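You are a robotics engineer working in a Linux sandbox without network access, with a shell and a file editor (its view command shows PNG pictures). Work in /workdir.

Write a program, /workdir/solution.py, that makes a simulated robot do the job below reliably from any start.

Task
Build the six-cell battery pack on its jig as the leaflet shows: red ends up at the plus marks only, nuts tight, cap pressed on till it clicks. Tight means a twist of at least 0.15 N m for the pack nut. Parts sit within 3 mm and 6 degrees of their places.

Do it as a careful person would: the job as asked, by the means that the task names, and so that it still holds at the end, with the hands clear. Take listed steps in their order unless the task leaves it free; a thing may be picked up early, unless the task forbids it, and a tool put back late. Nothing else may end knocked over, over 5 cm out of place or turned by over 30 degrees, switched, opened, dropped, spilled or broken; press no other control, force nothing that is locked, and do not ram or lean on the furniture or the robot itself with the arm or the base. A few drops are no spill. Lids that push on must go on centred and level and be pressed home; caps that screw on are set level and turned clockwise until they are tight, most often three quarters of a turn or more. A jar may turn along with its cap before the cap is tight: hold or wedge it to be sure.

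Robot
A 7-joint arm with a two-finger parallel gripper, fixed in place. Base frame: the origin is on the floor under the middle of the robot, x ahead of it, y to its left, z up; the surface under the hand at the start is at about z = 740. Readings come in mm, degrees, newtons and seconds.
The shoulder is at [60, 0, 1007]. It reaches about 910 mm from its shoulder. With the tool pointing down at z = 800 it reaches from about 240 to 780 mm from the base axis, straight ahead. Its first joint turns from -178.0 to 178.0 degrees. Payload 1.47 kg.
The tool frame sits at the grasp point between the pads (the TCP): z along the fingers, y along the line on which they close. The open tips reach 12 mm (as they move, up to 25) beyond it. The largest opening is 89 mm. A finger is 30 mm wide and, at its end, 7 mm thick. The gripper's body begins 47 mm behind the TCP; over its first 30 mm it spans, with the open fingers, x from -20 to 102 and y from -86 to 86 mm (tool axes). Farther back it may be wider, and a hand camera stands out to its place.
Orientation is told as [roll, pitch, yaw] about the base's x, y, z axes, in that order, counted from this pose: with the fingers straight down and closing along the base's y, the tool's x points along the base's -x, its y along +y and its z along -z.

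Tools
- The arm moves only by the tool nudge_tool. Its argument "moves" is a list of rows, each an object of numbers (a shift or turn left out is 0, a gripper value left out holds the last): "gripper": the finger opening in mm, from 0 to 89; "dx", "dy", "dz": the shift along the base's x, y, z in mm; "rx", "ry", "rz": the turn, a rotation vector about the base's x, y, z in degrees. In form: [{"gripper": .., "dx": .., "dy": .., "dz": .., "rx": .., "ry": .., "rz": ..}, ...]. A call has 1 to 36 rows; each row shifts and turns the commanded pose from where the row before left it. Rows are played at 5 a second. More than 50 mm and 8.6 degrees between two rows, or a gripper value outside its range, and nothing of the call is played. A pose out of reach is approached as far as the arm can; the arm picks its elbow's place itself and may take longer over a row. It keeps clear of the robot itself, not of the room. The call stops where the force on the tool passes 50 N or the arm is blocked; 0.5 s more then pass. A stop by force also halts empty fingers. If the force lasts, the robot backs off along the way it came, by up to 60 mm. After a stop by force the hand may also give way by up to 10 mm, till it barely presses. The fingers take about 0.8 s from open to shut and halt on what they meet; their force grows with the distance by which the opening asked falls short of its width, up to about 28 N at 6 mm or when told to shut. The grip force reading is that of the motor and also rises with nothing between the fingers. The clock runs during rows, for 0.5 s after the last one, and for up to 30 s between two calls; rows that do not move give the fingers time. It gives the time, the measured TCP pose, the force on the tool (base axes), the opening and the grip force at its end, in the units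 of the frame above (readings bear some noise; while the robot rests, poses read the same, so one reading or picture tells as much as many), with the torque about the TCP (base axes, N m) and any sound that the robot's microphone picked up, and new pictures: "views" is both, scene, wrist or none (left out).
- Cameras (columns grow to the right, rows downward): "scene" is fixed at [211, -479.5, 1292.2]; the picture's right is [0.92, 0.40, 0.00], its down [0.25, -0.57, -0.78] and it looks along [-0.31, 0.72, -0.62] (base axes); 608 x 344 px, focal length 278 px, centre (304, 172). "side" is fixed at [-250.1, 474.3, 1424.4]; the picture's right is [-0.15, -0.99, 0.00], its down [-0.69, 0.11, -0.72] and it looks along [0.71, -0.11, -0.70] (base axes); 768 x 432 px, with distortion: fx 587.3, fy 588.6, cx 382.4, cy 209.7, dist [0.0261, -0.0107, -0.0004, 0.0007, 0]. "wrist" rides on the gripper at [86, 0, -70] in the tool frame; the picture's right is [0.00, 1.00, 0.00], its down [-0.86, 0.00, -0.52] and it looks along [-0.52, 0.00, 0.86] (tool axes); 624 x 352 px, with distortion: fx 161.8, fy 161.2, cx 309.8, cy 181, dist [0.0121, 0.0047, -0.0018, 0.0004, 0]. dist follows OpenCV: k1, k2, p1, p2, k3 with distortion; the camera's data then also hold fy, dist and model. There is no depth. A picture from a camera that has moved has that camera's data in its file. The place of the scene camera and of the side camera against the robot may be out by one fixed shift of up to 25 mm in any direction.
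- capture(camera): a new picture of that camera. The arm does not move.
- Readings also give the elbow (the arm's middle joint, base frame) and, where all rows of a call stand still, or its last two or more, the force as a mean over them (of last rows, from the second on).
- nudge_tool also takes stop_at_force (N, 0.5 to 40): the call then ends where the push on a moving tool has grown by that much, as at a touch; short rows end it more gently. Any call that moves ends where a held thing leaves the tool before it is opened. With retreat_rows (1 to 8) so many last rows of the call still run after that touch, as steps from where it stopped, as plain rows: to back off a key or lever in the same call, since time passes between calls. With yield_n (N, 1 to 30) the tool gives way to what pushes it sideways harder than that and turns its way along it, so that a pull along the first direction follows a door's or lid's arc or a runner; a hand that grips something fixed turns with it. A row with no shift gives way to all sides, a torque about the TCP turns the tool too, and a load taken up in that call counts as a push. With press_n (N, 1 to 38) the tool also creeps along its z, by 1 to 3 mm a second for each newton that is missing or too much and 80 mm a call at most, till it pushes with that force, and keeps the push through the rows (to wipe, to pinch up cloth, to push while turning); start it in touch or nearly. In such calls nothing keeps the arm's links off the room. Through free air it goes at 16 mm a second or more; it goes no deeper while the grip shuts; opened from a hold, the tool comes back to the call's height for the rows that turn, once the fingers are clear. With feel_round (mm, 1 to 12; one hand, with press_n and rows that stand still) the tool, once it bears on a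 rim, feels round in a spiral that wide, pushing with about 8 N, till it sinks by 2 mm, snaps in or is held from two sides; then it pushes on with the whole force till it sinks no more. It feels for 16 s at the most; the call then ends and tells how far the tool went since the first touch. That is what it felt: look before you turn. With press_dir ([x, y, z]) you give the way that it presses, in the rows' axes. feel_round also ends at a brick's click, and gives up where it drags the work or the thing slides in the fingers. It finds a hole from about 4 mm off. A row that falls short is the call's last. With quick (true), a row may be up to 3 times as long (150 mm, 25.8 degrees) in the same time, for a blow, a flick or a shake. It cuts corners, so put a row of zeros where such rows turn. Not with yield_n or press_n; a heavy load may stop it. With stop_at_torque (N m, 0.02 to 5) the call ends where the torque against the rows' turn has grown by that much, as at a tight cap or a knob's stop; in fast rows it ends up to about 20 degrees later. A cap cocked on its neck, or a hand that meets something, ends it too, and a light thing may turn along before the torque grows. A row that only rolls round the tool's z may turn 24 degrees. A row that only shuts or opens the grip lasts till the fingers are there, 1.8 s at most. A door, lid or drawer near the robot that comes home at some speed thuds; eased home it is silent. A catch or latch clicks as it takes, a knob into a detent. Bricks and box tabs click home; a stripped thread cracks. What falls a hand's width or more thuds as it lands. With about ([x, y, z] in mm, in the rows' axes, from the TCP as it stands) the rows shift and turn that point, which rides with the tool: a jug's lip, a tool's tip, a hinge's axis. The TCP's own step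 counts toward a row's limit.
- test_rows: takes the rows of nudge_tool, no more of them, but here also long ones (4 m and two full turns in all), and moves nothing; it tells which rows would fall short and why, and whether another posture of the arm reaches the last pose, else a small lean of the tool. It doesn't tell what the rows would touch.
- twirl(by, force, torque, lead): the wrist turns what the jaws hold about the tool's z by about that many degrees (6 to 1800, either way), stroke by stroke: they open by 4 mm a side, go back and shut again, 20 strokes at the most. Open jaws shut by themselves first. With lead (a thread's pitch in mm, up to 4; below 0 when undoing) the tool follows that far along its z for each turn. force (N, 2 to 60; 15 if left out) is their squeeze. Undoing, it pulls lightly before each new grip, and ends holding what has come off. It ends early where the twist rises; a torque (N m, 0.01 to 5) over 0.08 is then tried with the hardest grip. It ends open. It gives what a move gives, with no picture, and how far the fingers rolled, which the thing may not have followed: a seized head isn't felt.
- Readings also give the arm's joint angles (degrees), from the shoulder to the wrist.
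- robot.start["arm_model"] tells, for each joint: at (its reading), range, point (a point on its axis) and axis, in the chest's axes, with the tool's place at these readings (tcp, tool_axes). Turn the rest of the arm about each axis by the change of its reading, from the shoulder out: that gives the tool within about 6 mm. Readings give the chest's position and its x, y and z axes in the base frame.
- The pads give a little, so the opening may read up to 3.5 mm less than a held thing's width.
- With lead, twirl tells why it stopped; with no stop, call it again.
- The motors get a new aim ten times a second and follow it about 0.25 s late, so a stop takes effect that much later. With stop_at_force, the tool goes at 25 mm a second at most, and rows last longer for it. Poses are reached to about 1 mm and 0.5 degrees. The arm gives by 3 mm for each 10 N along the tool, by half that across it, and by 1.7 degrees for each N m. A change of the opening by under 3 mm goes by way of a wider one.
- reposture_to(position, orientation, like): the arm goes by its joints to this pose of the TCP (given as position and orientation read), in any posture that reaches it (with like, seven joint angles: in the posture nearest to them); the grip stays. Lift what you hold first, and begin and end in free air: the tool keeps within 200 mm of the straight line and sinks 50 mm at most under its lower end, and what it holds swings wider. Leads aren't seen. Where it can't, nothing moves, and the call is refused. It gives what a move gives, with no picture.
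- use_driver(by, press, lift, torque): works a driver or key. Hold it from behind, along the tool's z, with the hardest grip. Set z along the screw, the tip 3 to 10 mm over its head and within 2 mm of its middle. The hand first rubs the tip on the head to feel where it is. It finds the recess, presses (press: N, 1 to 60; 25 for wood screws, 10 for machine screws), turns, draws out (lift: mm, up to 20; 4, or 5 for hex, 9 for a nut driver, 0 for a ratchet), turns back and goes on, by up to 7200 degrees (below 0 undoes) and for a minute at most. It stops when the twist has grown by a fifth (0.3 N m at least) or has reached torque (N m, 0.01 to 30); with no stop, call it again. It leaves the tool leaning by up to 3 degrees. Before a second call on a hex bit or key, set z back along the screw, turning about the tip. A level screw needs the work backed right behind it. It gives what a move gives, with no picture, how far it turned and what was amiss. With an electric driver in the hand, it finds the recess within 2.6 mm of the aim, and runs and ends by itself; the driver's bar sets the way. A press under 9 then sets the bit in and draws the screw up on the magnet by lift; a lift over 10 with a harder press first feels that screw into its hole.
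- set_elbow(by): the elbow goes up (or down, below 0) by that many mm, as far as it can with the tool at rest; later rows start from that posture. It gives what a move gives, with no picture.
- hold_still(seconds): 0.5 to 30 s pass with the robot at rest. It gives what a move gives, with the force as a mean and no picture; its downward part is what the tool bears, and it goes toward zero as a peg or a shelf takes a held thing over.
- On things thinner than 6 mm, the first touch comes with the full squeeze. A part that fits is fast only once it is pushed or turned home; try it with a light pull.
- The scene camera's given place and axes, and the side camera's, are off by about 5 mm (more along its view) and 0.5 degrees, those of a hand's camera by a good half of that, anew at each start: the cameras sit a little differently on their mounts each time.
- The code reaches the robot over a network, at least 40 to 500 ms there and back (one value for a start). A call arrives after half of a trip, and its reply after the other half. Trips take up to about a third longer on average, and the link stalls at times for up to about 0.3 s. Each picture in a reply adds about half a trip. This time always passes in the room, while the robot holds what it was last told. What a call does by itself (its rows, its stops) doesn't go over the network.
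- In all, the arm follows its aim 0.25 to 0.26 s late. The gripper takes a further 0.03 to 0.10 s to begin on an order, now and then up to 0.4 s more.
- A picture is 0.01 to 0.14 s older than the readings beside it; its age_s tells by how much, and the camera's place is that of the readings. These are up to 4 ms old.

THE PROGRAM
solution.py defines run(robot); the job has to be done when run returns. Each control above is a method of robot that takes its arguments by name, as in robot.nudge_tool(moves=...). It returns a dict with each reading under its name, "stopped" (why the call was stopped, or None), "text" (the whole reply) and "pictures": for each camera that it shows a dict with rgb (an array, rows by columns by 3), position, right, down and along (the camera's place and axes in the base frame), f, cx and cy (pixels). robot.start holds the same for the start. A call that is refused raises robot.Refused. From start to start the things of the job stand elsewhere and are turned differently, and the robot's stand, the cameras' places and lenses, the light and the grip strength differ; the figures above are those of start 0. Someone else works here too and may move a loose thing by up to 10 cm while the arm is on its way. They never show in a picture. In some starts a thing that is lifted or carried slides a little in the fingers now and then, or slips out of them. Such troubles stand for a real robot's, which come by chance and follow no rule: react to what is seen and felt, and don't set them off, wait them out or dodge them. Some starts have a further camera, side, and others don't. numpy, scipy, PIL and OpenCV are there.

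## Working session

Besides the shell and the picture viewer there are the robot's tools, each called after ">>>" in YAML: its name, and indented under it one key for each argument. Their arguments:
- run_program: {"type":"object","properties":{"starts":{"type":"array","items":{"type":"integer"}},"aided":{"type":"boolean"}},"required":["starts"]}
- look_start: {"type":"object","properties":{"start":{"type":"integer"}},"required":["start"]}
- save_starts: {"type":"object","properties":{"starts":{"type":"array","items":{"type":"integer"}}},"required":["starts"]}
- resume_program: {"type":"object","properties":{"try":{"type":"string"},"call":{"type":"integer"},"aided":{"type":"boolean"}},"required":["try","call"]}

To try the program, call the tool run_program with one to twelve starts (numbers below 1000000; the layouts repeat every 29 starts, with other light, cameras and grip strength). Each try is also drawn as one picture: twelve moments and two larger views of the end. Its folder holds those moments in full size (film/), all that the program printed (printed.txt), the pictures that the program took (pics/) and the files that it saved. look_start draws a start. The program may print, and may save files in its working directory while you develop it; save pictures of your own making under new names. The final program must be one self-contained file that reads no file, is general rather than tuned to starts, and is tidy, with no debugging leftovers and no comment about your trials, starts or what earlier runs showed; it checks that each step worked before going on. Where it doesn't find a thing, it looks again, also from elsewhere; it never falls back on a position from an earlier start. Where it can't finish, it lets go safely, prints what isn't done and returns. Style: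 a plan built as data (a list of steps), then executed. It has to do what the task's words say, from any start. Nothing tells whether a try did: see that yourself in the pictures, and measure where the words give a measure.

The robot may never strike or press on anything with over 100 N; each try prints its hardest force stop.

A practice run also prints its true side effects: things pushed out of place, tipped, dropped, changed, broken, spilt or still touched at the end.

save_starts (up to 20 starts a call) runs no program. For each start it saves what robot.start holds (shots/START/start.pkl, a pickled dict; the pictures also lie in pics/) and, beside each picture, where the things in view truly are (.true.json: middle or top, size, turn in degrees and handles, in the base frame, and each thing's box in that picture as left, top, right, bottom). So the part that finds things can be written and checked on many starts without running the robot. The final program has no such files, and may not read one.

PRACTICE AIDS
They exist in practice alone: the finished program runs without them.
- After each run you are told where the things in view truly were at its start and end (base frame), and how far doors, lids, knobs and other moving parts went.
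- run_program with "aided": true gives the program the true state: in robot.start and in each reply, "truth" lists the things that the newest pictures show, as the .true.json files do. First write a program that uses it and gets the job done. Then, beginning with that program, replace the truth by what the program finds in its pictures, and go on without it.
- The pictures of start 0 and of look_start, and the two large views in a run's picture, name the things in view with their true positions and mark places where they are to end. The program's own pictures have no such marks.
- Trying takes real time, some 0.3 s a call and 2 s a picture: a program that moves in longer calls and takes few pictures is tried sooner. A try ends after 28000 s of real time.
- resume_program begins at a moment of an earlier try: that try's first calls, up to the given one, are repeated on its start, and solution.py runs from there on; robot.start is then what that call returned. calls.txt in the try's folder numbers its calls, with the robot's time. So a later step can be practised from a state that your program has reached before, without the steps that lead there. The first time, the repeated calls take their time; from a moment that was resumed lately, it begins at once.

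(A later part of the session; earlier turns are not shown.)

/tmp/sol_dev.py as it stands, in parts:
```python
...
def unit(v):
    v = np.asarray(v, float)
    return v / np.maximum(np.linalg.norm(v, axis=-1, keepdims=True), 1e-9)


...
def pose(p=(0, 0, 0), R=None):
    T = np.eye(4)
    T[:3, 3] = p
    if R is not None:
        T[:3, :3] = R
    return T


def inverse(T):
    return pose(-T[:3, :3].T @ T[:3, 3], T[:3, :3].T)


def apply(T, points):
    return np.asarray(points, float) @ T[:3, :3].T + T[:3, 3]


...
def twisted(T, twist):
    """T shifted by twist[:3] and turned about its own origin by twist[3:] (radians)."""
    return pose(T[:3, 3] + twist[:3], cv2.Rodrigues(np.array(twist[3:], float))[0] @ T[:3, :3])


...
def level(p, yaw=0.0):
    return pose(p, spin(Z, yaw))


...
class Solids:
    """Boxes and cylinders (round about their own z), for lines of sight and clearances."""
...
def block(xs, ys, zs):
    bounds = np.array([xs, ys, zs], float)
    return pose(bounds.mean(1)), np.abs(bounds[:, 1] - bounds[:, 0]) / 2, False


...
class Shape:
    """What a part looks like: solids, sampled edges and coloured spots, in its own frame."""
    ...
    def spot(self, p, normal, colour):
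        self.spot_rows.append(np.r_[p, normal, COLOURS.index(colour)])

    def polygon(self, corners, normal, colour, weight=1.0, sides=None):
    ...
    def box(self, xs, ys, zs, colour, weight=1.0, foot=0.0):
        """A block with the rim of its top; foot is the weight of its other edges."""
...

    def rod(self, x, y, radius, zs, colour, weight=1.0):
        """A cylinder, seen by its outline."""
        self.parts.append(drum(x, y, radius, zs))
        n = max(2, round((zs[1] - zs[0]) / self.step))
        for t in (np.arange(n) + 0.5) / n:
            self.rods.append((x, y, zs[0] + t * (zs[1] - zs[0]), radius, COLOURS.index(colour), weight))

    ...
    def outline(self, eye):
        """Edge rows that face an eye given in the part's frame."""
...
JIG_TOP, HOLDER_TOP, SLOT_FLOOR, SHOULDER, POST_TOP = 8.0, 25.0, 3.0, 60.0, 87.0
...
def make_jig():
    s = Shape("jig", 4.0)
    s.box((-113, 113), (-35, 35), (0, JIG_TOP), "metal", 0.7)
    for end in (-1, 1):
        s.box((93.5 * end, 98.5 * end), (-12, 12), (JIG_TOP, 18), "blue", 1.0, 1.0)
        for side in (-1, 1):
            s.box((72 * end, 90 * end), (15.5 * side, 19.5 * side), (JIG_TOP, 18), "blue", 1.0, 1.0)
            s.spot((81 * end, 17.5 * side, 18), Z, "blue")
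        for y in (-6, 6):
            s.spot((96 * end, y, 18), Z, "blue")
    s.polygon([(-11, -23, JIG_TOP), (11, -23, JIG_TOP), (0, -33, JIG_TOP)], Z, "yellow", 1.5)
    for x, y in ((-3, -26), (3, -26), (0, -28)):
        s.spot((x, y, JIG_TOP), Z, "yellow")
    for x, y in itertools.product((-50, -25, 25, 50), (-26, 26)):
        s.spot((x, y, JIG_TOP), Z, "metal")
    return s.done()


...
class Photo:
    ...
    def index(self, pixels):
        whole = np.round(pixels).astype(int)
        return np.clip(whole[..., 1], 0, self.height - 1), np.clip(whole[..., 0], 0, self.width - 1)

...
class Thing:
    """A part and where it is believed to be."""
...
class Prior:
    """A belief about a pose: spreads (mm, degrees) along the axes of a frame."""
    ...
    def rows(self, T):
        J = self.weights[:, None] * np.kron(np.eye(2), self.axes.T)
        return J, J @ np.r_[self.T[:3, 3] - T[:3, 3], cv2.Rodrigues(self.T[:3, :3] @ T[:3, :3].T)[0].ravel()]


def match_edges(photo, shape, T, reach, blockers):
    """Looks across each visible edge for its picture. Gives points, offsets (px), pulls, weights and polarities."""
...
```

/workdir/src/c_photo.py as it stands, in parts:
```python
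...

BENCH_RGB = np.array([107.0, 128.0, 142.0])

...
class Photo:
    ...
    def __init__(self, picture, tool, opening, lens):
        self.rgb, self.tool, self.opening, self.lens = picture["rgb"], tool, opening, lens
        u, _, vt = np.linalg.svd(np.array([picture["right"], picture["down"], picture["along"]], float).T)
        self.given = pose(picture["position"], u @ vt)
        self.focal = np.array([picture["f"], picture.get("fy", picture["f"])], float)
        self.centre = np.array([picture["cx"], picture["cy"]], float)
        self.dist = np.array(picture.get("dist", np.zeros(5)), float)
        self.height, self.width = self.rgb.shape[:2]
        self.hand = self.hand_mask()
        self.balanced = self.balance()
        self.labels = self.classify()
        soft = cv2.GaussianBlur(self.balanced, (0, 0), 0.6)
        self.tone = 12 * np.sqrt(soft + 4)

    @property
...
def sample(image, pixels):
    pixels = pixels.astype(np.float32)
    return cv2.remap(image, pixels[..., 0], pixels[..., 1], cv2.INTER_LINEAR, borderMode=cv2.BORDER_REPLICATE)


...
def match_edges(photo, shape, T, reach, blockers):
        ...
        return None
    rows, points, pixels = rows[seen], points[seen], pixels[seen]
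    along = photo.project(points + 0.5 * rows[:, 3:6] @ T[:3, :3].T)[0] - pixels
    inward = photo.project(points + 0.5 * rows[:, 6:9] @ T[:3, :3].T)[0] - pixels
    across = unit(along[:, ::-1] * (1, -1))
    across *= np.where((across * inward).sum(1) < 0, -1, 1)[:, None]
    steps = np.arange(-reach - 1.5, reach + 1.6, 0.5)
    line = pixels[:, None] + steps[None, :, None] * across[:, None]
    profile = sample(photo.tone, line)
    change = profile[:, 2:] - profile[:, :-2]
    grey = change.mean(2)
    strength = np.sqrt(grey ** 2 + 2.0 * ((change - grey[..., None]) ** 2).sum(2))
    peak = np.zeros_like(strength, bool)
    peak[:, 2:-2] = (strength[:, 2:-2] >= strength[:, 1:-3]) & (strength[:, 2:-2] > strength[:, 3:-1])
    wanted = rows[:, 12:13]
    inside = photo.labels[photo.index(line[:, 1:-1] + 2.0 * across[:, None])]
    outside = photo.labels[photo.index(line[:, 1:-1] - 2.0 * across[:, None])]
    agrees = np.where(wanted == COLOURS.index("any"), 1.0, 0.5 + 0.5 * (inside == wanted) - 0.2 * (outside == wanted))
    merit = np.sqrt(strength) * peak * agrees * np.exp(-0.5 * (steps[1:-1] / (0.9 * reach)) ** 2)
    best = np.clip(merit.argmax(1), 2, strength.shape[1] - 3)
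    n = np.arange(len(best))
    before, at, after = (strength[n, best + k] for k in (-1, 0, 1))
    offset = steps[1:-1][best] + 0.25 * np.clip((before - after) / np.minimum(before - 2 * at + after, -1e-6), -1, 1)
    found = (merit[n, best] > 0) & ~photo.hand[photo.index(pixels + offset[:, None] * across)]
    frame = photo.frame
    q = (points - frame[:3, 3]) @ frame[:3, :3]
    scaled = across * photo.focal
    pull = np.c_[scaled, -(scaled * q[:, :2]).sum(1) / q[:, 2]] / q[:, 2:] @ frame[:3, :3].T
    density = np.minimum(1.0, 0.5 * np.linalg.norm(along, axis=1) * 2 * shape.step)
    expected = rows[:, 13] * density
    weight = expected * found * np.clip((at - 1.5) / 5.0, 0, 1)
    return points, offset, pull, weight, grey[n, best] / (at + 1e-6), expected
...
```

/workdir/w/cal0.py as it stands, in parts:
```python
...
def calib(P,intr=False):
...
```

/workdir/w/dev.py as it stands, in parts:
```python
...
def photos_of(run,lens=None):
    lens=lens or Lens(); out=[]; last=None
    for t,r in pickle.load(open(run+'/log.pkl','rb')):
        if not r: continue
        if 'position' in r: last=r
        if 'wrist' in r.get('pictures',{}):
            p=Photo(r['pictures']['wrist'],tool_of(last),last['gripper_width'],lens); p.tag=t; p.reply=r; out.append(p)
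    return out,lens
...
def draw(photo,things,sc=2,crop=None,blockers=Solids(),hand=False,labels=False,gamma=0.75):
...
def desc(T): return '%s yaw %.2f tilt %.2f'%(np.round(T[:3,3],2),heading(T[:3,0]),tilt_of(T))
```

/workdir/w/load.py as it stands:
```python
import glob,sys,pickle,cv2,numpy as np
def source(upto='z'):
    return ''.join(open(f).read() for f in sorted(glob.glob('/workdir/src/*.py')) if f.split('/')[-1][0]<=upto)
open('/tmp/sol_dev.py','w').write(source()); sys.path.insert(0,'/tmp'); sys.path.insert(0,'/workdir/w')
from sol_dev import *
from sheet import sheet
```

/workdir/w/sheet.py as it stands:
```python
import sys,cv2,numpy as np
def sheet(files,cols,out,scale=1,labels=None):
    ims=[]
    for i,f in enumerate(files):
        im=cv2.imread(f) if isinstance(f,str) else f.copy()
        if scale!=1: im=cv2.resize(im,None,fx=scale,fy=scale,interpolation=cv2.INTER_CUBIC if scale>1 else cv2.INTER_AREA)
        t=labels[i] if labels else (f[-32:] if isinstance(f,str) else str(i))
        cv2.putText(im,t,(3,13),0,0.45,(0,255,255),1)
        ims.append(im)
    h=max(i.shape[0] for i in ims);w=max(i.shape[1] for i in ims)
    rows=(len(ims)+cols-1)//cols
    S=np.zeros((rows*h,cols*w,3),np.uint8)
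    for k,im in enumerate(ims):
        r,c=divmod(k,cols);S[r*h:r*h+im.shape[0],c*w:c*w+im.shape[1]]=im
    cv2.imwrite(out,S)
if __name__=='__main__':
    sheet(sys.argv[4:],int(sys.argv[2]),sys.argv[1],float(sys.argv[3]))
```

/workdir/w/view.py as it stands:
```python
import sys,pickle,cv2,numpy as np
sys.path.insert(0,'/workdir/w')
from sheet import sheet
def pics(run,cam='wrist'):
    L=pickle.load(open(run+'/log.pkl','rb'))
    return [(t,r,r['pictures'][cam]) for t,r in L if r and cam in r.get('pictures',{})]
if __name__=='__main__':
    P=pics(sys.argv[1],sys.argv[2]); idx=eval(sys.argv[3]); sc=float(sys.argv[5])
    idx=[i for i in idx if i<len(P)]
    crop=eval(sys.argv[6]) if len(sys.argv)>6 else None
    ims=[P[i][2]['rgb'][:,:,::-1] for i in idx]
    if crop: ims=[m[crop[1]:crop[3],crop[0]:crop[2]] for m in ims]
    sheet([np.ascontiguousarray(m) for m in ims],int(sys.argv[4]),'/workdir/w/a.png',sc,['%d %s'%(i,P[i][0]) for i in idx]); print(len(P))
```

>>> run_program:
  starts: [10]

```text
start 10: the program ran to its end; ended at 41 s after 27 calls; force stops 0; side effects: none; picture: runs/006_start10/film.png
truly, at the start (base frame, mm): cell holder middle [531.0, -146.0, 783.0], turned -93.0 degrees; battery cell middle [420.0, 48.0, 780.0], turned -95.0 degrees; battery cell middle [232.0, 30.0, 775.0], turned 13.0 degrees; battery cell middle [348.0, 147.0, 775.0], turned 176.0 degrees; battery cell middle [468.0, -8.0, 780.0], turned -95.0 degrees; battery cell middle [406.0, 102.0, 775.0], turned 94.0 degrees; battery cell middle [519.0, -12.0, 780.0], turned -95.0 degrees; cell spacer middle [303.0, -157.0, 760.0], turned -98.0 degrees; contact board middle [210.0, -101.0, 752.0], turned 82.0 degrees; pack nut middle [373.0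, -232.0, 746.0], turned 44.0 degrees; pack nut middle [483.0, -272.0, 746.0], turned 81.0 degrees; connector cap middle [362.0, -292.0, 748.0], turned -115.0 degrees; battery pack leaflet middle [713.0, -281.0, 873.0], turned -76.0 degrees; nut board middle [400.0, -342.0, 747.0], turned -90.0 degrees; pack parts board middle [273.0, -153.0, 747.0], turned -98.0 degrees; cell stand middle [470.0, 18.0, 750.0], turned -95.0 degrees
truly, at the end (base frame, mm): cell holder middle [531.0, -146.0, 783.0], turned -93.0 degrees; battery cell middle [420.0, 48.0, 780.0], turned -95.0 degrees; battery cell middle [232.0, 30.0, 775.0], turned 13.0 degrees; battery cell middle [348.0, 147.0, 775.0], turned 176.0 degrees; battery cell middle [468.0, -8.0, 780.0], turned -95.0 degrees; battery cell middle [406.0, 102.0, 775.0], turned 94.0 degrees; battery cell middle [519.0, -12.0, 780.0], turned -95.0 degrees; cell spacer middle [303.0, -157.0, 760.0], turned -98.0 degrees; contact board middle [210.0, -101.0, 752.0], turned 82.0 degrees; pack nut middle [373.0, -232.0, 746.0], turned 44.0 degrees; pack nut middle [483.0, -272.0, 746.0], turned 81.0 degrees; connector cap middle [352.0, -297.0, 748.0], turned -114.0 degrees; pack parts board middle [273.0, -153.0, 747.0], turned -98.0 degrees; nut board middle [400.0, -342.0, 747.0], turned -90.0 degrees; cell stand middle [470.0, 18.0, 750.0], turned -95.0 degrees; battery pack leaflet middle [713.0, -281.0, 873.0], turned -76.0 degrees
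joint 7 at its end (1 is at the shoulder); short by 7.0 mm and 8.0 degrees)', "joints allow a turn about the tool's z of": [0.0, -360.0]}
go t 34.9 [379.2, -189.7, 896.7] [-0.7, 28.5, -97.3] err [ 29.2 -29.2 110.3] 173.04 F [-1.0, -0.2, -1.0] T [-0.02, 0.0, 0.01] w 0.0 22.1 J [-163.4, -108.3, 56.9, 121.1, 86.5, 155.7, 175.3]  {'out of reach, approached as far as the arm can': 'row 1 (row 1: joint 7 at its end (1 is at the shoulder); short by 6.0 mm and 8.0 degrees)', "joints allow a turn about the tool's z of": [0.0, -360.0]}
go t 36.1 [379.2, -189.7, 896.7] [-0.7, 28.5, -97.3] err [ 79.2  -9.2 110.3] 173.04 F [-0.4, 0.1, 0.3] T [0.03, 0.02, -0.02] w 0.0 22.1 J [-163.4, -108.3, 56.9, 121.1, 86.5, 155.7, 175.3]  {'out of reach, approached as far as the arm can': 'row 1 (row 1: joint 7 at its end (1 is at the shoulder); short by 6.0 mm and 8.0 degrees)', "joints allow a turn about the tool's z of": [0.0, -360.0]}
go t 37.2 [379.2, -189.7, 896.7] [-0.7, 28.5, -97.3] err [-70.8  20.8 110.3] 173.04 F [0.8, -0.5, -0.7] T [0.01, -0.01, -0.02] w 0.0 22.4 J [-163.4, -108.3, 56.9, 121.1, 86.5, 155.7, 175.3]  {'out of reach, approached as far as the arm can': 'row 1 (row 1: joint 7 at its end (1 is at the shoulder); short by 6.0 mm and 8.0 degrees)', "joints allow a turn about the tool's z of": [0.0, -360.0]}
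go t 38.3 [379.2, -189.7, 896.7] [-0.7, 28.5, -97.3] err [-80.8 -66.6  51.9] 173.01 F [0.6, 0.4, -0.9] T [0.03, -0.01, 0.01] w 0.0 22.1 J [-163.4, -108.3, 56.9, 121.1, 86.5, 155.7, 175.3]  {'out of reach, approached as far as the arm can': 'row 1 (row 1: joint 7 at its end (1 is at the shoulder); short by 5.0 mm and 8.0 degrees)', "joints allow a turn about the tool's z of": [0.0, -360.0]}
go t 39.5 [379.2, -189.7, 896.7] [-0.7, 28.5, -97.3] err [ -20.8 -186.6   51.9] 173.01 F [0.5, 0.3, 0.5] T [0.03, 0.02, -0.01] w 0.0 22.8 J [-163.4, -108.3, 56.9, 121.1, 86.5, 155.7, 175.3]  {'out of reach, approached as far as the arm can': 'row 1 (row 1: joint 7 at its end (1 is at the shoulder); short by 9.0 mm and 8.0 degrees)', "joints allow a turn about the tool's z of": [0.0, -360.0]}
go t 40.6 [379.2, -189.7, 896.7] [-0.7, 28.5, -97.3] err [-20.8  83.4 111.9] 173.01 F [0.0, 0.2, -0.6] T [0.01, 0.02, 0.01] w 0.0 22.6 J [-163.4, -108.3, 56.9, 121.1, 86.5, 155.7, 175.3]  {'out of reach, approached as far as the arm can': 'row 1 (row 1: joint 7 at its end (1 is at the shoulder); short by 7.0 mm and 8.0 degrees)', "joints allow a turn about the tool's z of": [0.0, -360.0]}
```

```bash
cd /workdir; cut -d' ' -f1-9 runs/006_start10/printed.txt | paste - <(grep -o 'J \[[^]]*\]' runs/006_start10/printed.txt) | head -21;  python3 w/view.py runs/006_start10 wrist "range(1,17)" 4 0.7
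```

```text
go t 2.2 [419.4, -149.7, 1000.5] [0.1, -0.2, -44.9]	J [-93.6, -36.7, 57.5, 126.8, 31.2, 76.9, 175.1]
go t 4.4 [401.6, -122.6, 898.8] [0.4, 28.4, -87.7]	J [-151.0, -107.6, 57.4, 123.9, 85.2, 154.9, 175.4]
go t 6.5 [300.0, -117.4, 817.7] [0.1, 30.4, -90.1]	J [-137.4, -98.7, 77.1, 144.3, 76.8, 134.2, 164.7]
go t 8.3 [366.7, -119.1, 815.2] [-0.3, 30.3, -90.1]	J [-140.3, -106.3, 74.6, 134.9, 88.4, 142.5, 175.5]
go t 10.1 [360.3, -169.1, 775.1] [-0.1, 30.2, -90.0]	J [-146.5, -96.5, 84.6, 130.3, 87.3, 128.3, 171.9]
go t 11.2 [384.0, -169.0, 775.8] [-0.2, 30.2, -89.6]	J [-146.8, -95.3, 84.8, 126.7, 88.6, 127.5, 175.3]
go t 13.2 [399.8, -269.1, 776.5] [0.4, 29.9, -89.8]	J [-166.2, -93.3, 84.9, 108.8, 88.9, 125.8, 174.2]
go t 14.6 [398.6, -266.1, 777.4] [-0.1, 22.2, -89.8]	J [-159.0, -92.7, 84.5, 115.1, 88.1, 118.2, 175.2]
go t 16.6 [332.1, -335.7, 780.9] [-0.1, 15.2, -90.1]	J [-166.4, -94.8, 82.9, 117.6, 87.1, 113.2, 165.4]
go t 18.1 [409.6, -315.0, 777.7] [0.3, 18.4, -88.6]	J [-166.5, -100.1, 79.2, 108.0, 95.2, 121.7, 175.4]
go t 19.3 [413.1, -306.6, 779.5] [0.4, 19.0, -88.1]	J [-165.4, -99.6, 79.3, 108.5, 94.8, 122.0, 175.5]
go t 20.4 [415.4, -295.7, 783.3] [0.8, 19.5, -87.7]	J [-163.0, -93.3, 83.0, 109.6, 90.0, 117.3, 175.2]
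go t 21.8 [411.2, -259.7, 790.7] [0.8, 20.8, -87.6]	J [-157.1, -91.6, 83.1, 115.1, 87.6, 117.7, 175.3]
go t 24.1 [300.6, -138.0, 796.6] [-0.3, 29.9, -89.8]	J [-139.4, -91.8, 82.4, 142.4, 77.4, 125.0, 165.0]
go t 25.8 [259.9, -189.3, 795.9] [0.2, 30.4, -90.0]	J [-152.2, -91.0, 83.5, 139.0, 73.2, 123.1, 154.5]
go t 28.0 [380.3, -190.8, 896.1] [0.1, 29.8, -90.1]	J [-152.8, -83.5, 72.1, 119.2, 72.3, 131.9, 174.0]
go t 29.3 [379.2, -189.7, 896.7] [-0.7, 28.4, -97.3]	J [-163.4, -108.4, 56.9, 121.1, 86.5, 155.7, 175.3]
go t 30.4 [379.2, -189.7, 896.7] [-0.6, 28.5, -97.3]	J [-163.4, -108.3, 56.9, 121.1, 86.5, 155.7, 175.3]
go t 31.6 [379.2, -189.7, 896.7] [-0.7, 28.5, -97.3]	J [-163.4, -108.3, 56.9, 121.1, 86.5, 155.7, 175.3]
go t 32.7 [379.2, -189.7, 896.7] [-0.7, 28.5, -97.3]	J [-163.4, -108.3, 56.9, 121.1, 86.5, 155.7, 175.3]
go t 33.8 [379.2, -189.7, 896.7] [-0.7, 28.5, -97.3]	J [-163.4, -108.3, 56.9, 121.1, 86.5, 155.7, 175.3]
27
```

View /workdir/w/a.png

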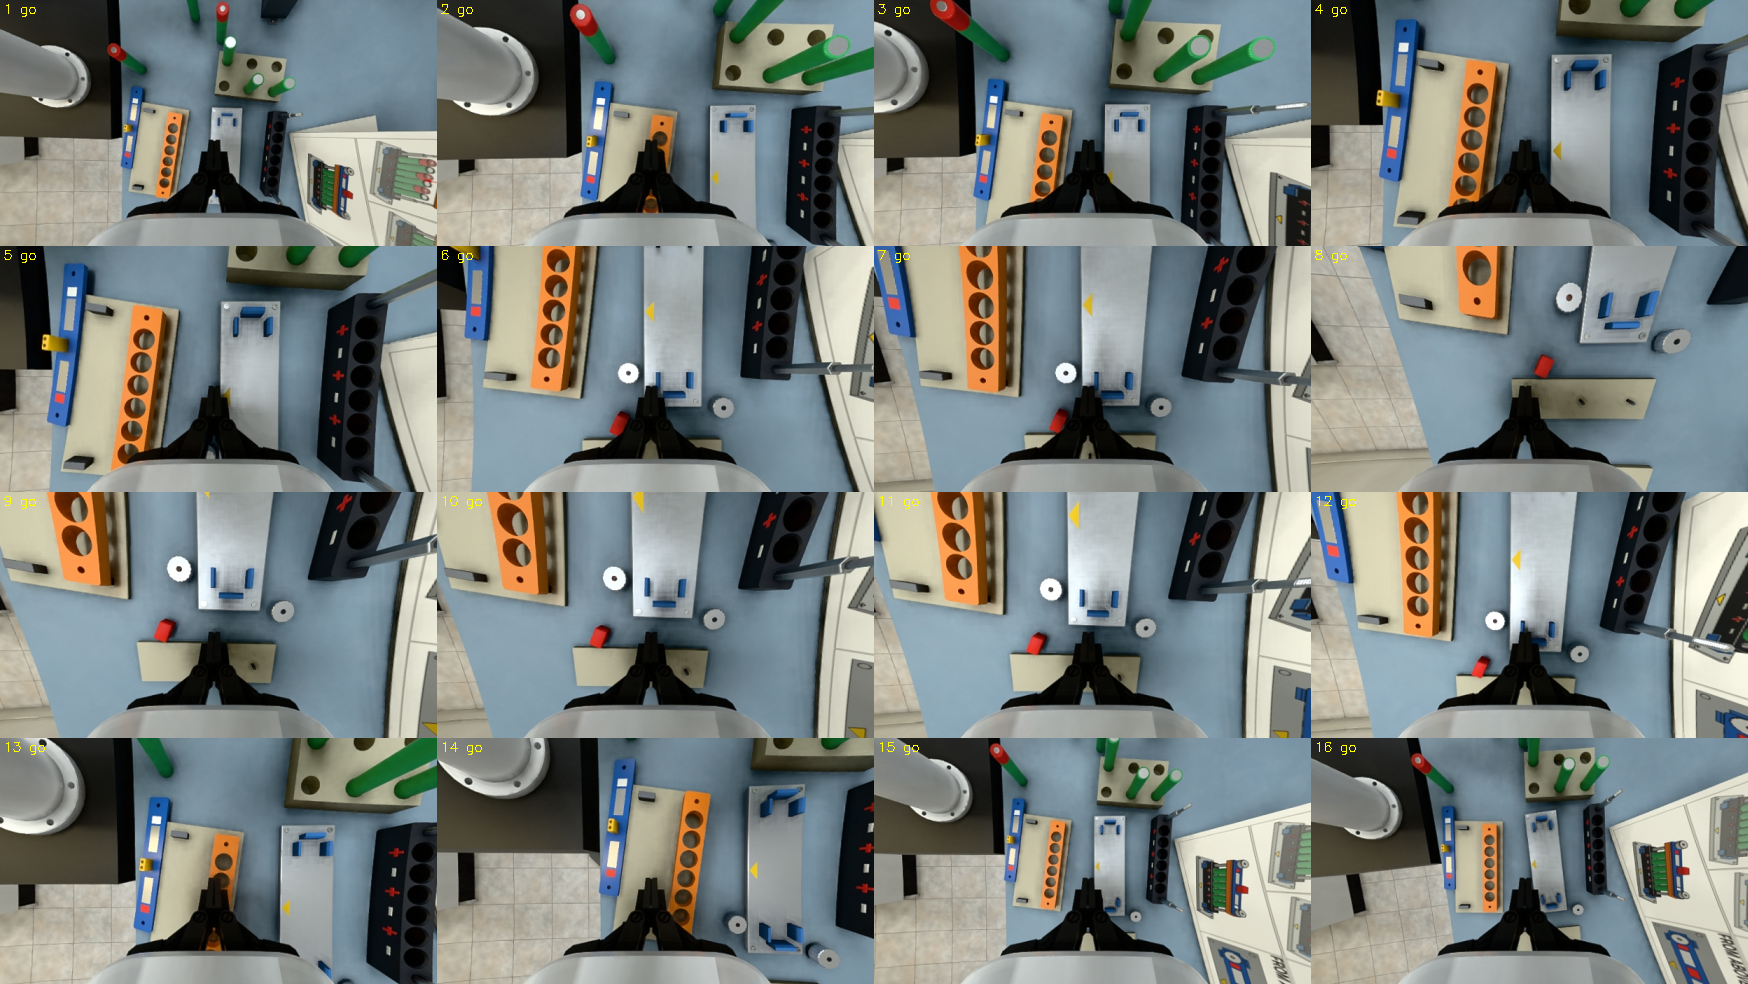

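```bash
cd /workdir/w; cat > dims.py <<'E'
from dev import *
import sol_dev,inspect,re
from scipy.spatial import cKDTree
def build(fn,subs):
    src=inspect.getsource(fn)
    for k,v in subs.items(): src=re.sub(r'(?<![\w.])'+re.escape(k)+r'(?![\w.])','@%d@'%list(subs).index(k).__int__() if 0 else '§'+chr(65+list(subs).index(k))+'§',src)
    for i,(k,v) in enumerate(subs.items()): src=src.replace('§'+chr(65+i)+'§','(%r)'%float(v))
    g=dict(vars(sol_dev)); exec(src,g); return g[fn.__name__]()
def dims(fn,names,sets,zsd=0.02,iters=8,init={}):
    vals={k:init.get(k,float(eval(k,vars(sol_dev)))) for k in names}; v0=dict(vals); K=len(names); n=len(sets); Ts=[T for T,_ in sets]; T0=list(Ts)
    for it in range(iters):
        reach=[5,4,3,3,2,2,2,2,2,2][it]
        sh=build(fn,vals); dsh=[build(fn,{**vals,k:vals[k]+1e-3}) for k in names]; Js=[];rs=[];ws=[]
        for i,(_,P) in enumerate(sets):
            T=Ts[i]
            for ph in P:
                m=match_edges(ph,sh,T,reach,Solids())
                if m is None: continue
                pts,off,pull,w,pol,_=m; eye=apply(inverse(T),ph.eye); o=sh.outline(eye)[:,:3]; idx=cKDTree(o).query(apply(inverse(T),pts))[1]
                J=np.zeros((len(pts),K+6*n+1))
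                for k,d in enumerate(dsh):
                    o2=d.outline(eye)[:,:3]
                    if len(o2)==len(o): J[:,k]=(((o2-o)[idx]/1e-3)@T[:3,:3].T*pull).sum(1)
                J[:,K+6*i:K+6*i+6]=np.c_[pull,np.cross(pts-T[:3,3],pull)]; J[:,-1]=pol
                Js.append(J);rs.append(off);ws.append(w)
        J=np.concatenate(Js);r=np.concatenate(rs);w0=np.concatenate(ws)
        H=np.zeros((J.shape[1],)*2);g=np.zeros(J.shape[1])
        for k,nm in enumerate(names): H[k,k]=1/9; g[k]=(v0[nm]-vals[nm])/9
        for i in range(n):
            a,b=Prior(T0[i],(5,5,zsd),(0.02,0.02,5)).rows(Ts[i]); s=slice(K+6*i,K+6*i+6); H[s,s]+=a.T@a; g[s]+=a.T@b
        H[-1,-1]=40; st=np.zeros(len(g))
        for sc in (.6,.35,.22):
            w=w0/(1+((r-J@st)/(sc*reach))**2)**1.5/.5; A=H+J.T@(J*w[:,None]); st=np.linalg.solve(A,g+J.T@(w*r))
        for k,nm in enumerate(names): vals[nm]+=st[k]
        Ts=[twisted(T,st[K+6*i:K+6*i+6]) for i,T in enumerate(Ts)]
    sd=np.sqrt(np.diag(np.linalg.inv(A)))
    print(fn.__name__,' '.join('%s->%.2f(%.2f)'%(k,vals[k],sd[i]) for i,k in enumerate(names)),'bias %.2f'%st[-1],[desc(T) for T in Ts])
    return sh,Ts
def mount(m): return pose(m[:3],Rot.from_rotvec(m[3:6],degrees=True).as_matrix())
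E
cat > m7.py <<'E'
from dims import *
import cal0
from view import pics
A,la=photos_of('/workdir/runs/004_start0'); la.mount=mount([-0.32,0.49,5.53,-0.08,-0.08,-0.07]); A=A[1:]
B,lb=photos_of('/workdir/runs/006_start10'); B=B[:17]
lb.mount=mount(cal0.calib([p for t,r,p in pics('/workdir/runs/006_start10')][:17]))
print(lb.mount[:3,3])
j,TJ=dims(make_jig,['113','35','JIG_TOP','93.5','98.5','12','18','72','90','15.5','19.5','11','23','33'],[(level((342.7,399.6,740),-45),A),(level((425,-142,740),-90),B)])
h,TH=dims(make_holder,['93','15','HOLDER_TOP','11.0','4.8','2.5'],[(level((413,462,740),134),A),(level((531,-146,740),-93),B)])
s,TS=dims(make_spacer,['93','15','10','10.9','2.7'],[(level((254,302,755),-47),A),(level((303,-157,755),-98),B)])
b,TB=dims(make_board,['93','15','BOARD_TOP','67','57','54','18','7','2.7','8','4','PLUG_TOP'],[(level((209,259,755),-47),A)])
n,TN=dims(make_nut,['NUT_RADIUS','NUT_TOP','2.5'],[(level((545,406,740),-47),A),(level((373,-232,740)),B),(level((483,-272,740)),B)])
c,TC=dims(make_cap,['11','7','16'],[(level((425,131,740),-177),A),(level((352,-297,740),-114),B[7:])])
dims(make_cell,['CELL_RADIUS','34','4.0'],[(level((341,594,775)),A),(level((232,30,775)),B)])
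th=[Thing(j,TJ[1]),Thing(h,TH[1]),Thing(s,TS[1]),Thing(n,TN[1]),Thing(n,TN[2]),Thing(c,TC[1])]
sheet([draw(B[4],th,2.5,(100,40,624,300)),draw(B[8],th,2.5,(100,0,624,230))],1,'a.png')
E
python3 m7.py
```

```text
1937 [ 3.44 -0.22 -2.36 -0.03  0.03 -0.02] med 0.2226761737923346 sd [0.24 0.2  0.5  0.03 0.03 0.02]
[ 3.4430504  -0.21838296 -2.3633942 ]
make_jig 113->113.00(3.00) 35->34.57(0.04) JIG_TOP->6.69(0.06) 93.5->92.66(0.09) 98.5->99.52(0.09) 12->11.53(0.08) 18->17.47(0.13) 72->71.24(0.10) 90->88.90(0.08) 15.5->15.98(0.06) 19.5->20.13(0.07) 11->12.80(0.35) 23->23.22(0.10) 33->31.77(0.21) bias -0.03 ['[342.94 398.9  740.  ] yaw -44.89 tilt 0.01', '[ 425.19 -141.82  740.  ] yaw -89.85 tilt 0.01']
make_holder 93->93.00(3.00) 15->14.94(0.02) HOLDER_TOP->26.00(0.04) 11.0->11.57(0.03) 4.8->4.87(0.07) 2.5->2.52(0.04) bias -0.39 ['[412.93 461.49 739.99] yaw 133.79 tilt 0.00', '[ 530.61 -146.36  740.01] yaw -92.86 tilt 0.01']
make_spacer 93->93.00(3.00) 15->14.95(0.02) 10->9.51(0.03) 10.9->10.83(0.03) 2.7->2.72(0.05) bias -0.39 ['[253.81 301.1  754.99] yaw -46.53 tilt 0.01', '[ 303.42 -157.44  755.  ] yaw -97.56 tilt 0.01']
make_board 93->92.88(0.12) 15->15.01(0.05) BOARD_TOP->2.21(0.06) 67->67.34(0.10) 57->57.08(0.10) 54->53.98(0.08) 18->17.90(0.08) 7->7.23(0.05) 2.7->2.58(0.08) 8->7.93(0.10) 4->3.80(0.10) PLUG_TOP->16.09(0.08) bias -0.53 ['[208.57 258.38 755.  ] yaw -46.60 tilt 0.01']
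make_nut NUT_RADIUS->12.11(0.06) NUT_TOP->12.43(0.08) 2.5->2.49(0.07) bias -0.02 ['[544.67 405.91 740.  ] yaw -47.84 tilt 0.00', '[ 373.29 -232.61  740.  ] yaw 0.28 tilt 0.00', '[ 482.9  -272.83  740.  ] yaw -0.24 tilt 0.00']
make_cap 11->10.64(0.08) 7->6.63(0.06) 16->14.85(0.23) bias -0.34 ['[425.13 130.53 740.  ] yaw -173.11 tilt 0.00', '[ 352.42 -298.4   740.  ] yaw -114.51 tilt 0.00']
make_cell CELL_RADIUS->10.01(0.04) 34->34.15(0.13) 4.0->4.41(0.13) bias -0.62 ['[340.49 593.18 775.  ] yaw -0.93 tilt 0.00', '[231.75  28.9  775.  ] yaw -0.72 tilt 0.00']
```

View /workdir/w/a.png

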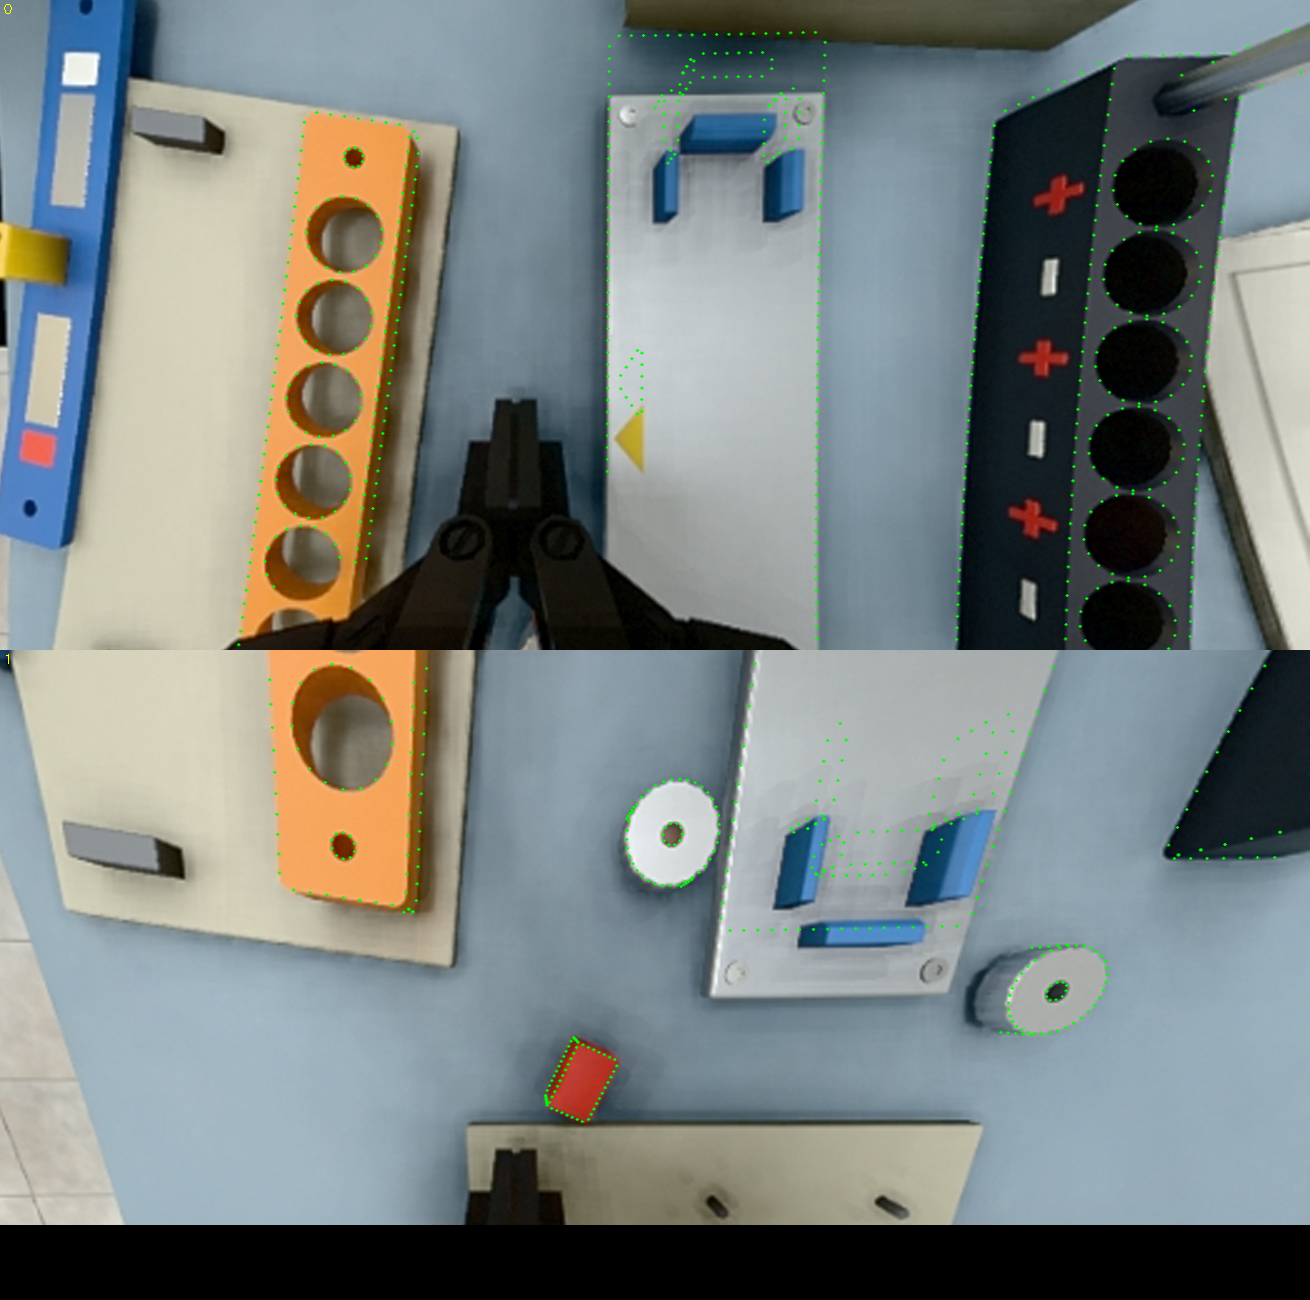

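```bash
cd /workdir/src; python3 - <<'E'
s=open('c_photo.py').read()
s=s.replace('''        soft = cv2.GaussianBlur(self.balanced, (0, 0), 0.6)
        self.tone = 12 * np.sqrt(soft + 4)
''','''        self.light = cv2.GaussianBlur(((self.balanced + 12) / 140) ** GAMMA, (0, 0), 0.6)
''').replace('''BENCH_RGB = np''','''GAMMA = 2.2
BENCH_RGB = np''').replace('''    profile = sample(photo.tone, line)
    change = profile[:, 2:] - profile[:, :-2]
''','''    profile = sample(photo.light, line)
    mean = cv2.blur(profile, (7, 1))[:, 1:-1]
    rise = profile[:, 2:] - profile[:, :-2]
    change = rise * 70 / GAMMA * mean ** (0.5 / GAMMA - 1)
''').replace('''    before, at, after = (strength[n, best + k] for k in (-1, 0, 1))
    offset = steps[1:-1][best] + 0.25 * np.clip((before - after) / np.minimum(before - 2 * at + after, -1e-6), -1, 1)
''','''    at = strength[n, best]
    slope = (rise * (change[n, best] / mean[n, best] ** (1 - 0.5 / GAMMA))[:, None]).sum(2)
    top = best
    for _ in range(2):
        top = np.clip(top + np.argmax([slope[n, top + k] for k in (-1, 0, 1)], 0) - 1, 1, slope.shape[1] - 2)
    before, crest, after = (slope[n, top + k] for k in (-1, 0, 1))
    offset = steps[1:-1][top] + 0.25 * np.clip((before - after) / np.minimum(before - 2 * crest + after, -1e-6), -1, 1)
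''')
open('c_photo.py','w').write(s)
s=open('b_shapes.py').read()
a=s.index('    s.box((-113, 113)'); b=s.index('    s.polygon([(-11, -23')
s=s[:a]+'''    s.box((-113, 113), (-35, 35), (0, JIG_TOP), "metal", 0.5)
    for end in (-1, 1):
        s.guide(end * X, 93.5, 100.0, (-12, 12))
        for side in (-1, 1):
            s.guide(side * Y, 15.5, 20.5, (72 * end, 90 * end))
'''+s[b:]
s=s.replace('''    def rod(self''','''    def guide(self, out, inner, outer, span):
        """One of the jig's blue guides, chamfered on its inner side."""
        along = np.abs(np.cross(Z, out))
        section = [(inner, JIG_TOP), (inner, 15.0), (inner + 3.0, 18.0), (outer, 18.0), (outer, JIG_TOP)]
        ends = [np.array([out * d + along * s + Z * z for d, z in section]) for s in sorted(span)]
        self.parts.append(block(*zip(np.min(ends, (0, 1)), np.max(ends, (0, 1)) - Z)))
        self.polygon(ends[0], -along, "blue", sides=(1, 4))
        self.polygon(ends[1], along, "blue", sides=(1, 4))
        for i, normal, sides in ((0, -out, (0, 1, 3)), (1, unit(Z - out), (1, 3)), (2, Z, (1, 2, 3)), (3, out, (1, 2, 3))):
            self.polygon([ends[0][i], ends[0][i + 1], ends[1][i + 1], ends[1][i]], normal, "blue", sides=sides)
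        for t in (0.3, 0.7):
            self.spot(t * ends[0][2] + (1 - t) * ends[1][2], Z, "blue")

    def rod(self''')
open('b_shapes.py','w').write(s)
E
cd ../w; cat > m7.py <<'E'
from dims import *
import sol_dev
def sets():
    A,la=photos_of('/workdir/runs/004_start0'); la.mount=mount([-0.32,0.49,5.53,-0.08,-0.08,-0.07]); A=A[1:]
    B,lb=photos_of('/workdir/runs/006_start10'); B=B[:17]; lb.mount=mount([ 3.44,-0.22,-2.36,-0.03,0.03,-0.02])
    return A,B
if __name__=='__main__':
  for g in (1.0,1.6,2.2,3.0):
    sol_dev.GAMMA=g; A,B=sets(); print(g)
    dims(make_holder,['15','HOLDER_TOP','11.0'],[(level((413,462,740),134),A),(level((531,-146,740),-93),B)],iters=5)
    dims(make_spacer,['15','10','10.9','2.7'],[(level((254,302,755),-47),A),(level((303,-157,755),-98),B)],iters=5)
    dims(make_board,['15','BOARD_TOP','67','57','54','18','7','2.7','8','4','PLUG_TOP'],[(level((209,259,755),-47),A)],iters=5)
    dims(make_cell,['CELL_RADIUS','34','4.0'],[(level((341,594,775)),A),(level((232,30,775)),B)],iters=5)
E
python3 m7.py | sed "s/\['.*//"
```

```text
1.0
make_holder 15->14.96(0.02) HOLDER_TOP->26.00(0.04) 11.0->11.60(0.03) bias -0.19 
make_spacer 15->15.02(0.02) 10->9.49(0.03) 10.9->10.87(0.03) 2.7->2.74(0.05) bias -0.18 
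make_board 15->15.02(0.05) BOARD_TOP->2.18(0.06) 67->67.12(0.09) 57->57.06(0.09) 54->53.99(0.08) 18->18.03(0.08) 7->7.07(0.04) 2.7->2.67(0.08) 8->7.92(0.09) 4->3.60(0.09) PLUG_TOP->15.89(0.08) bias -0.32 
make_cell CELL_RADIUS->10.12(0.04) 34->34.00(0.13) 4.0->4.36(0.13) bias -0.26 
1.6
make_holder 15->14.98(0.02) HOLDER_TOP->26.00(0.04) 11.0->11.61(0.03) bias -0.07 
make_spacer 15->15.05(0.02) 10->9.47(0.03) 10.9->10.87(0.03) 2.7->2.76(0.05) bias -0.06 
make_board 15->15.00(0.05) BOARD_TOP->2.17(0.05) 67->67.05(0.08) 57->57.05(0.08) 54->53.97(0.08) 18->18.06(0.08) 7->7.00(0.04) 2.7->2.75(0.08) 8->7.98(0.09) 4->3.61(0.09) PLUG_TOP->15.83(0.08) bias -0.17 
make_cell CELL_RADIUS->10.18(0.04) 34->33.98(0.12) 4.0->4.26(0.13) bias -0.10 
2.2
make_holder 15->15.00(3.00) HOLDER_TOP->26.00(0.03) 11.0->11.61(0.03) bias 0.03 
make_spacer 15->15.07(0.02) 10->9.45(0.03) 10.9->10.87(0.03) 2.7->2.77(0.05) bias 0.03 
make_board 15->14.99(0.05) BOARD_TOP->2.17(0.06) 67->67.04(0.09) 57->57.09(0.08) 54->53.94(0.09) 18->18.09(0.08) 7->6.95(0.04) 2.7->2.80(0.08) 8->8.03(0.09) 4->3.63(0.08) PLUG_TOP->15.80(0.08) bias -0.06 
make_cell CELL_RADIUS->10.24(0.04) 34->33.99(0.12) 4.0->4.16(0.13) bias 0.03 
3.0
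make_holder 15->15.01(0.02) HOLDER_TOP->26.00(0.04) 11.0->11.61(0.03) bias 0.14 
make_spacer 15->15.08(0.02) 10->9.44(0.03) 10.9->10.90(0.03) 2.7->2.79(0.05) bias 0.11 
make_board 15->14.97(0.05) BOARD_TOP->2.17(0.06) 67->67.04(0.09) 57->57.15(0.08) 54->53.91(0.09) 18->18.10(0.08) 7->6.90(0.04) 2.7->2.84(0.08) 8->7.98(0.08) 4->3.77(0.09) PLUG_TOP->15.65(0.09) bias 0.07 
make_cell CELL_RADIUS->10.31(0.04) 34->34.02(0.13) 4.0->4.08(0.13) bias 0.18 
```

```bash
cd /workdir/w; cat > m8.py <<'E'
from m7 import *
import inspect,textwrap
A,B=sets()
src='def mj():\n'+textwrap.indent(textwrap.dedent(inspect.getsource(Shape.guide)),'    ')+'\n'.join(inspect.getsource(make_jig).split('\n')[1:]).replace('s.guide(','guide(s, ').replace('4.0)','3.7)')
open('/tmp/mjj.py','w').write(src); import mjj
j,TJ=dims(mjj.mj,['113','35','JIG_TOP','93.5','100.0','12','18.0','15.0','3.0','72','90','15.5','20.5','11','23','33'],[(level((342.7,399.6,740),-45),A),(level((425,-162,740),-90),B)],iters=10,init={'113':113.3})
th=[Thing(j,TJ[1])]
sheet([draw(B[4],th,6,((425,-72,750),50)),draw(B[8],th,6,((425,-252,750),50)),draw(B[14],th,6,((425,-252,750),50)),draw(B[14],th,6,((425,-72,750),50))],2,'a.png')
E
python3 m8.py
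```

```text
mj 113->112.42(0.06) 35->34.25(0.04) JIG_TOP->7.26(0.06) 93.5->93.44(0.08) 100.0->99.46(0.06) 12->12.08(0.07) 18.0->19.61(0.08) 15.0->16.27(2.51) 3.0->1.97(1.48) 72->70.89(0.06) 90->89.09(0.06) 15.5->15.51(0.06) 20.5->20.40(0.04) 11->12.99(0.19) 23->22.72(0.06) 33->32.96(0.14) bias 0.12 ['[342.8  399.03 740.  ] yaw -44.90 tilt 0.00', '[ 425.14 -160.43  740.  ] yaw -89.85 tilt 0.00']
```

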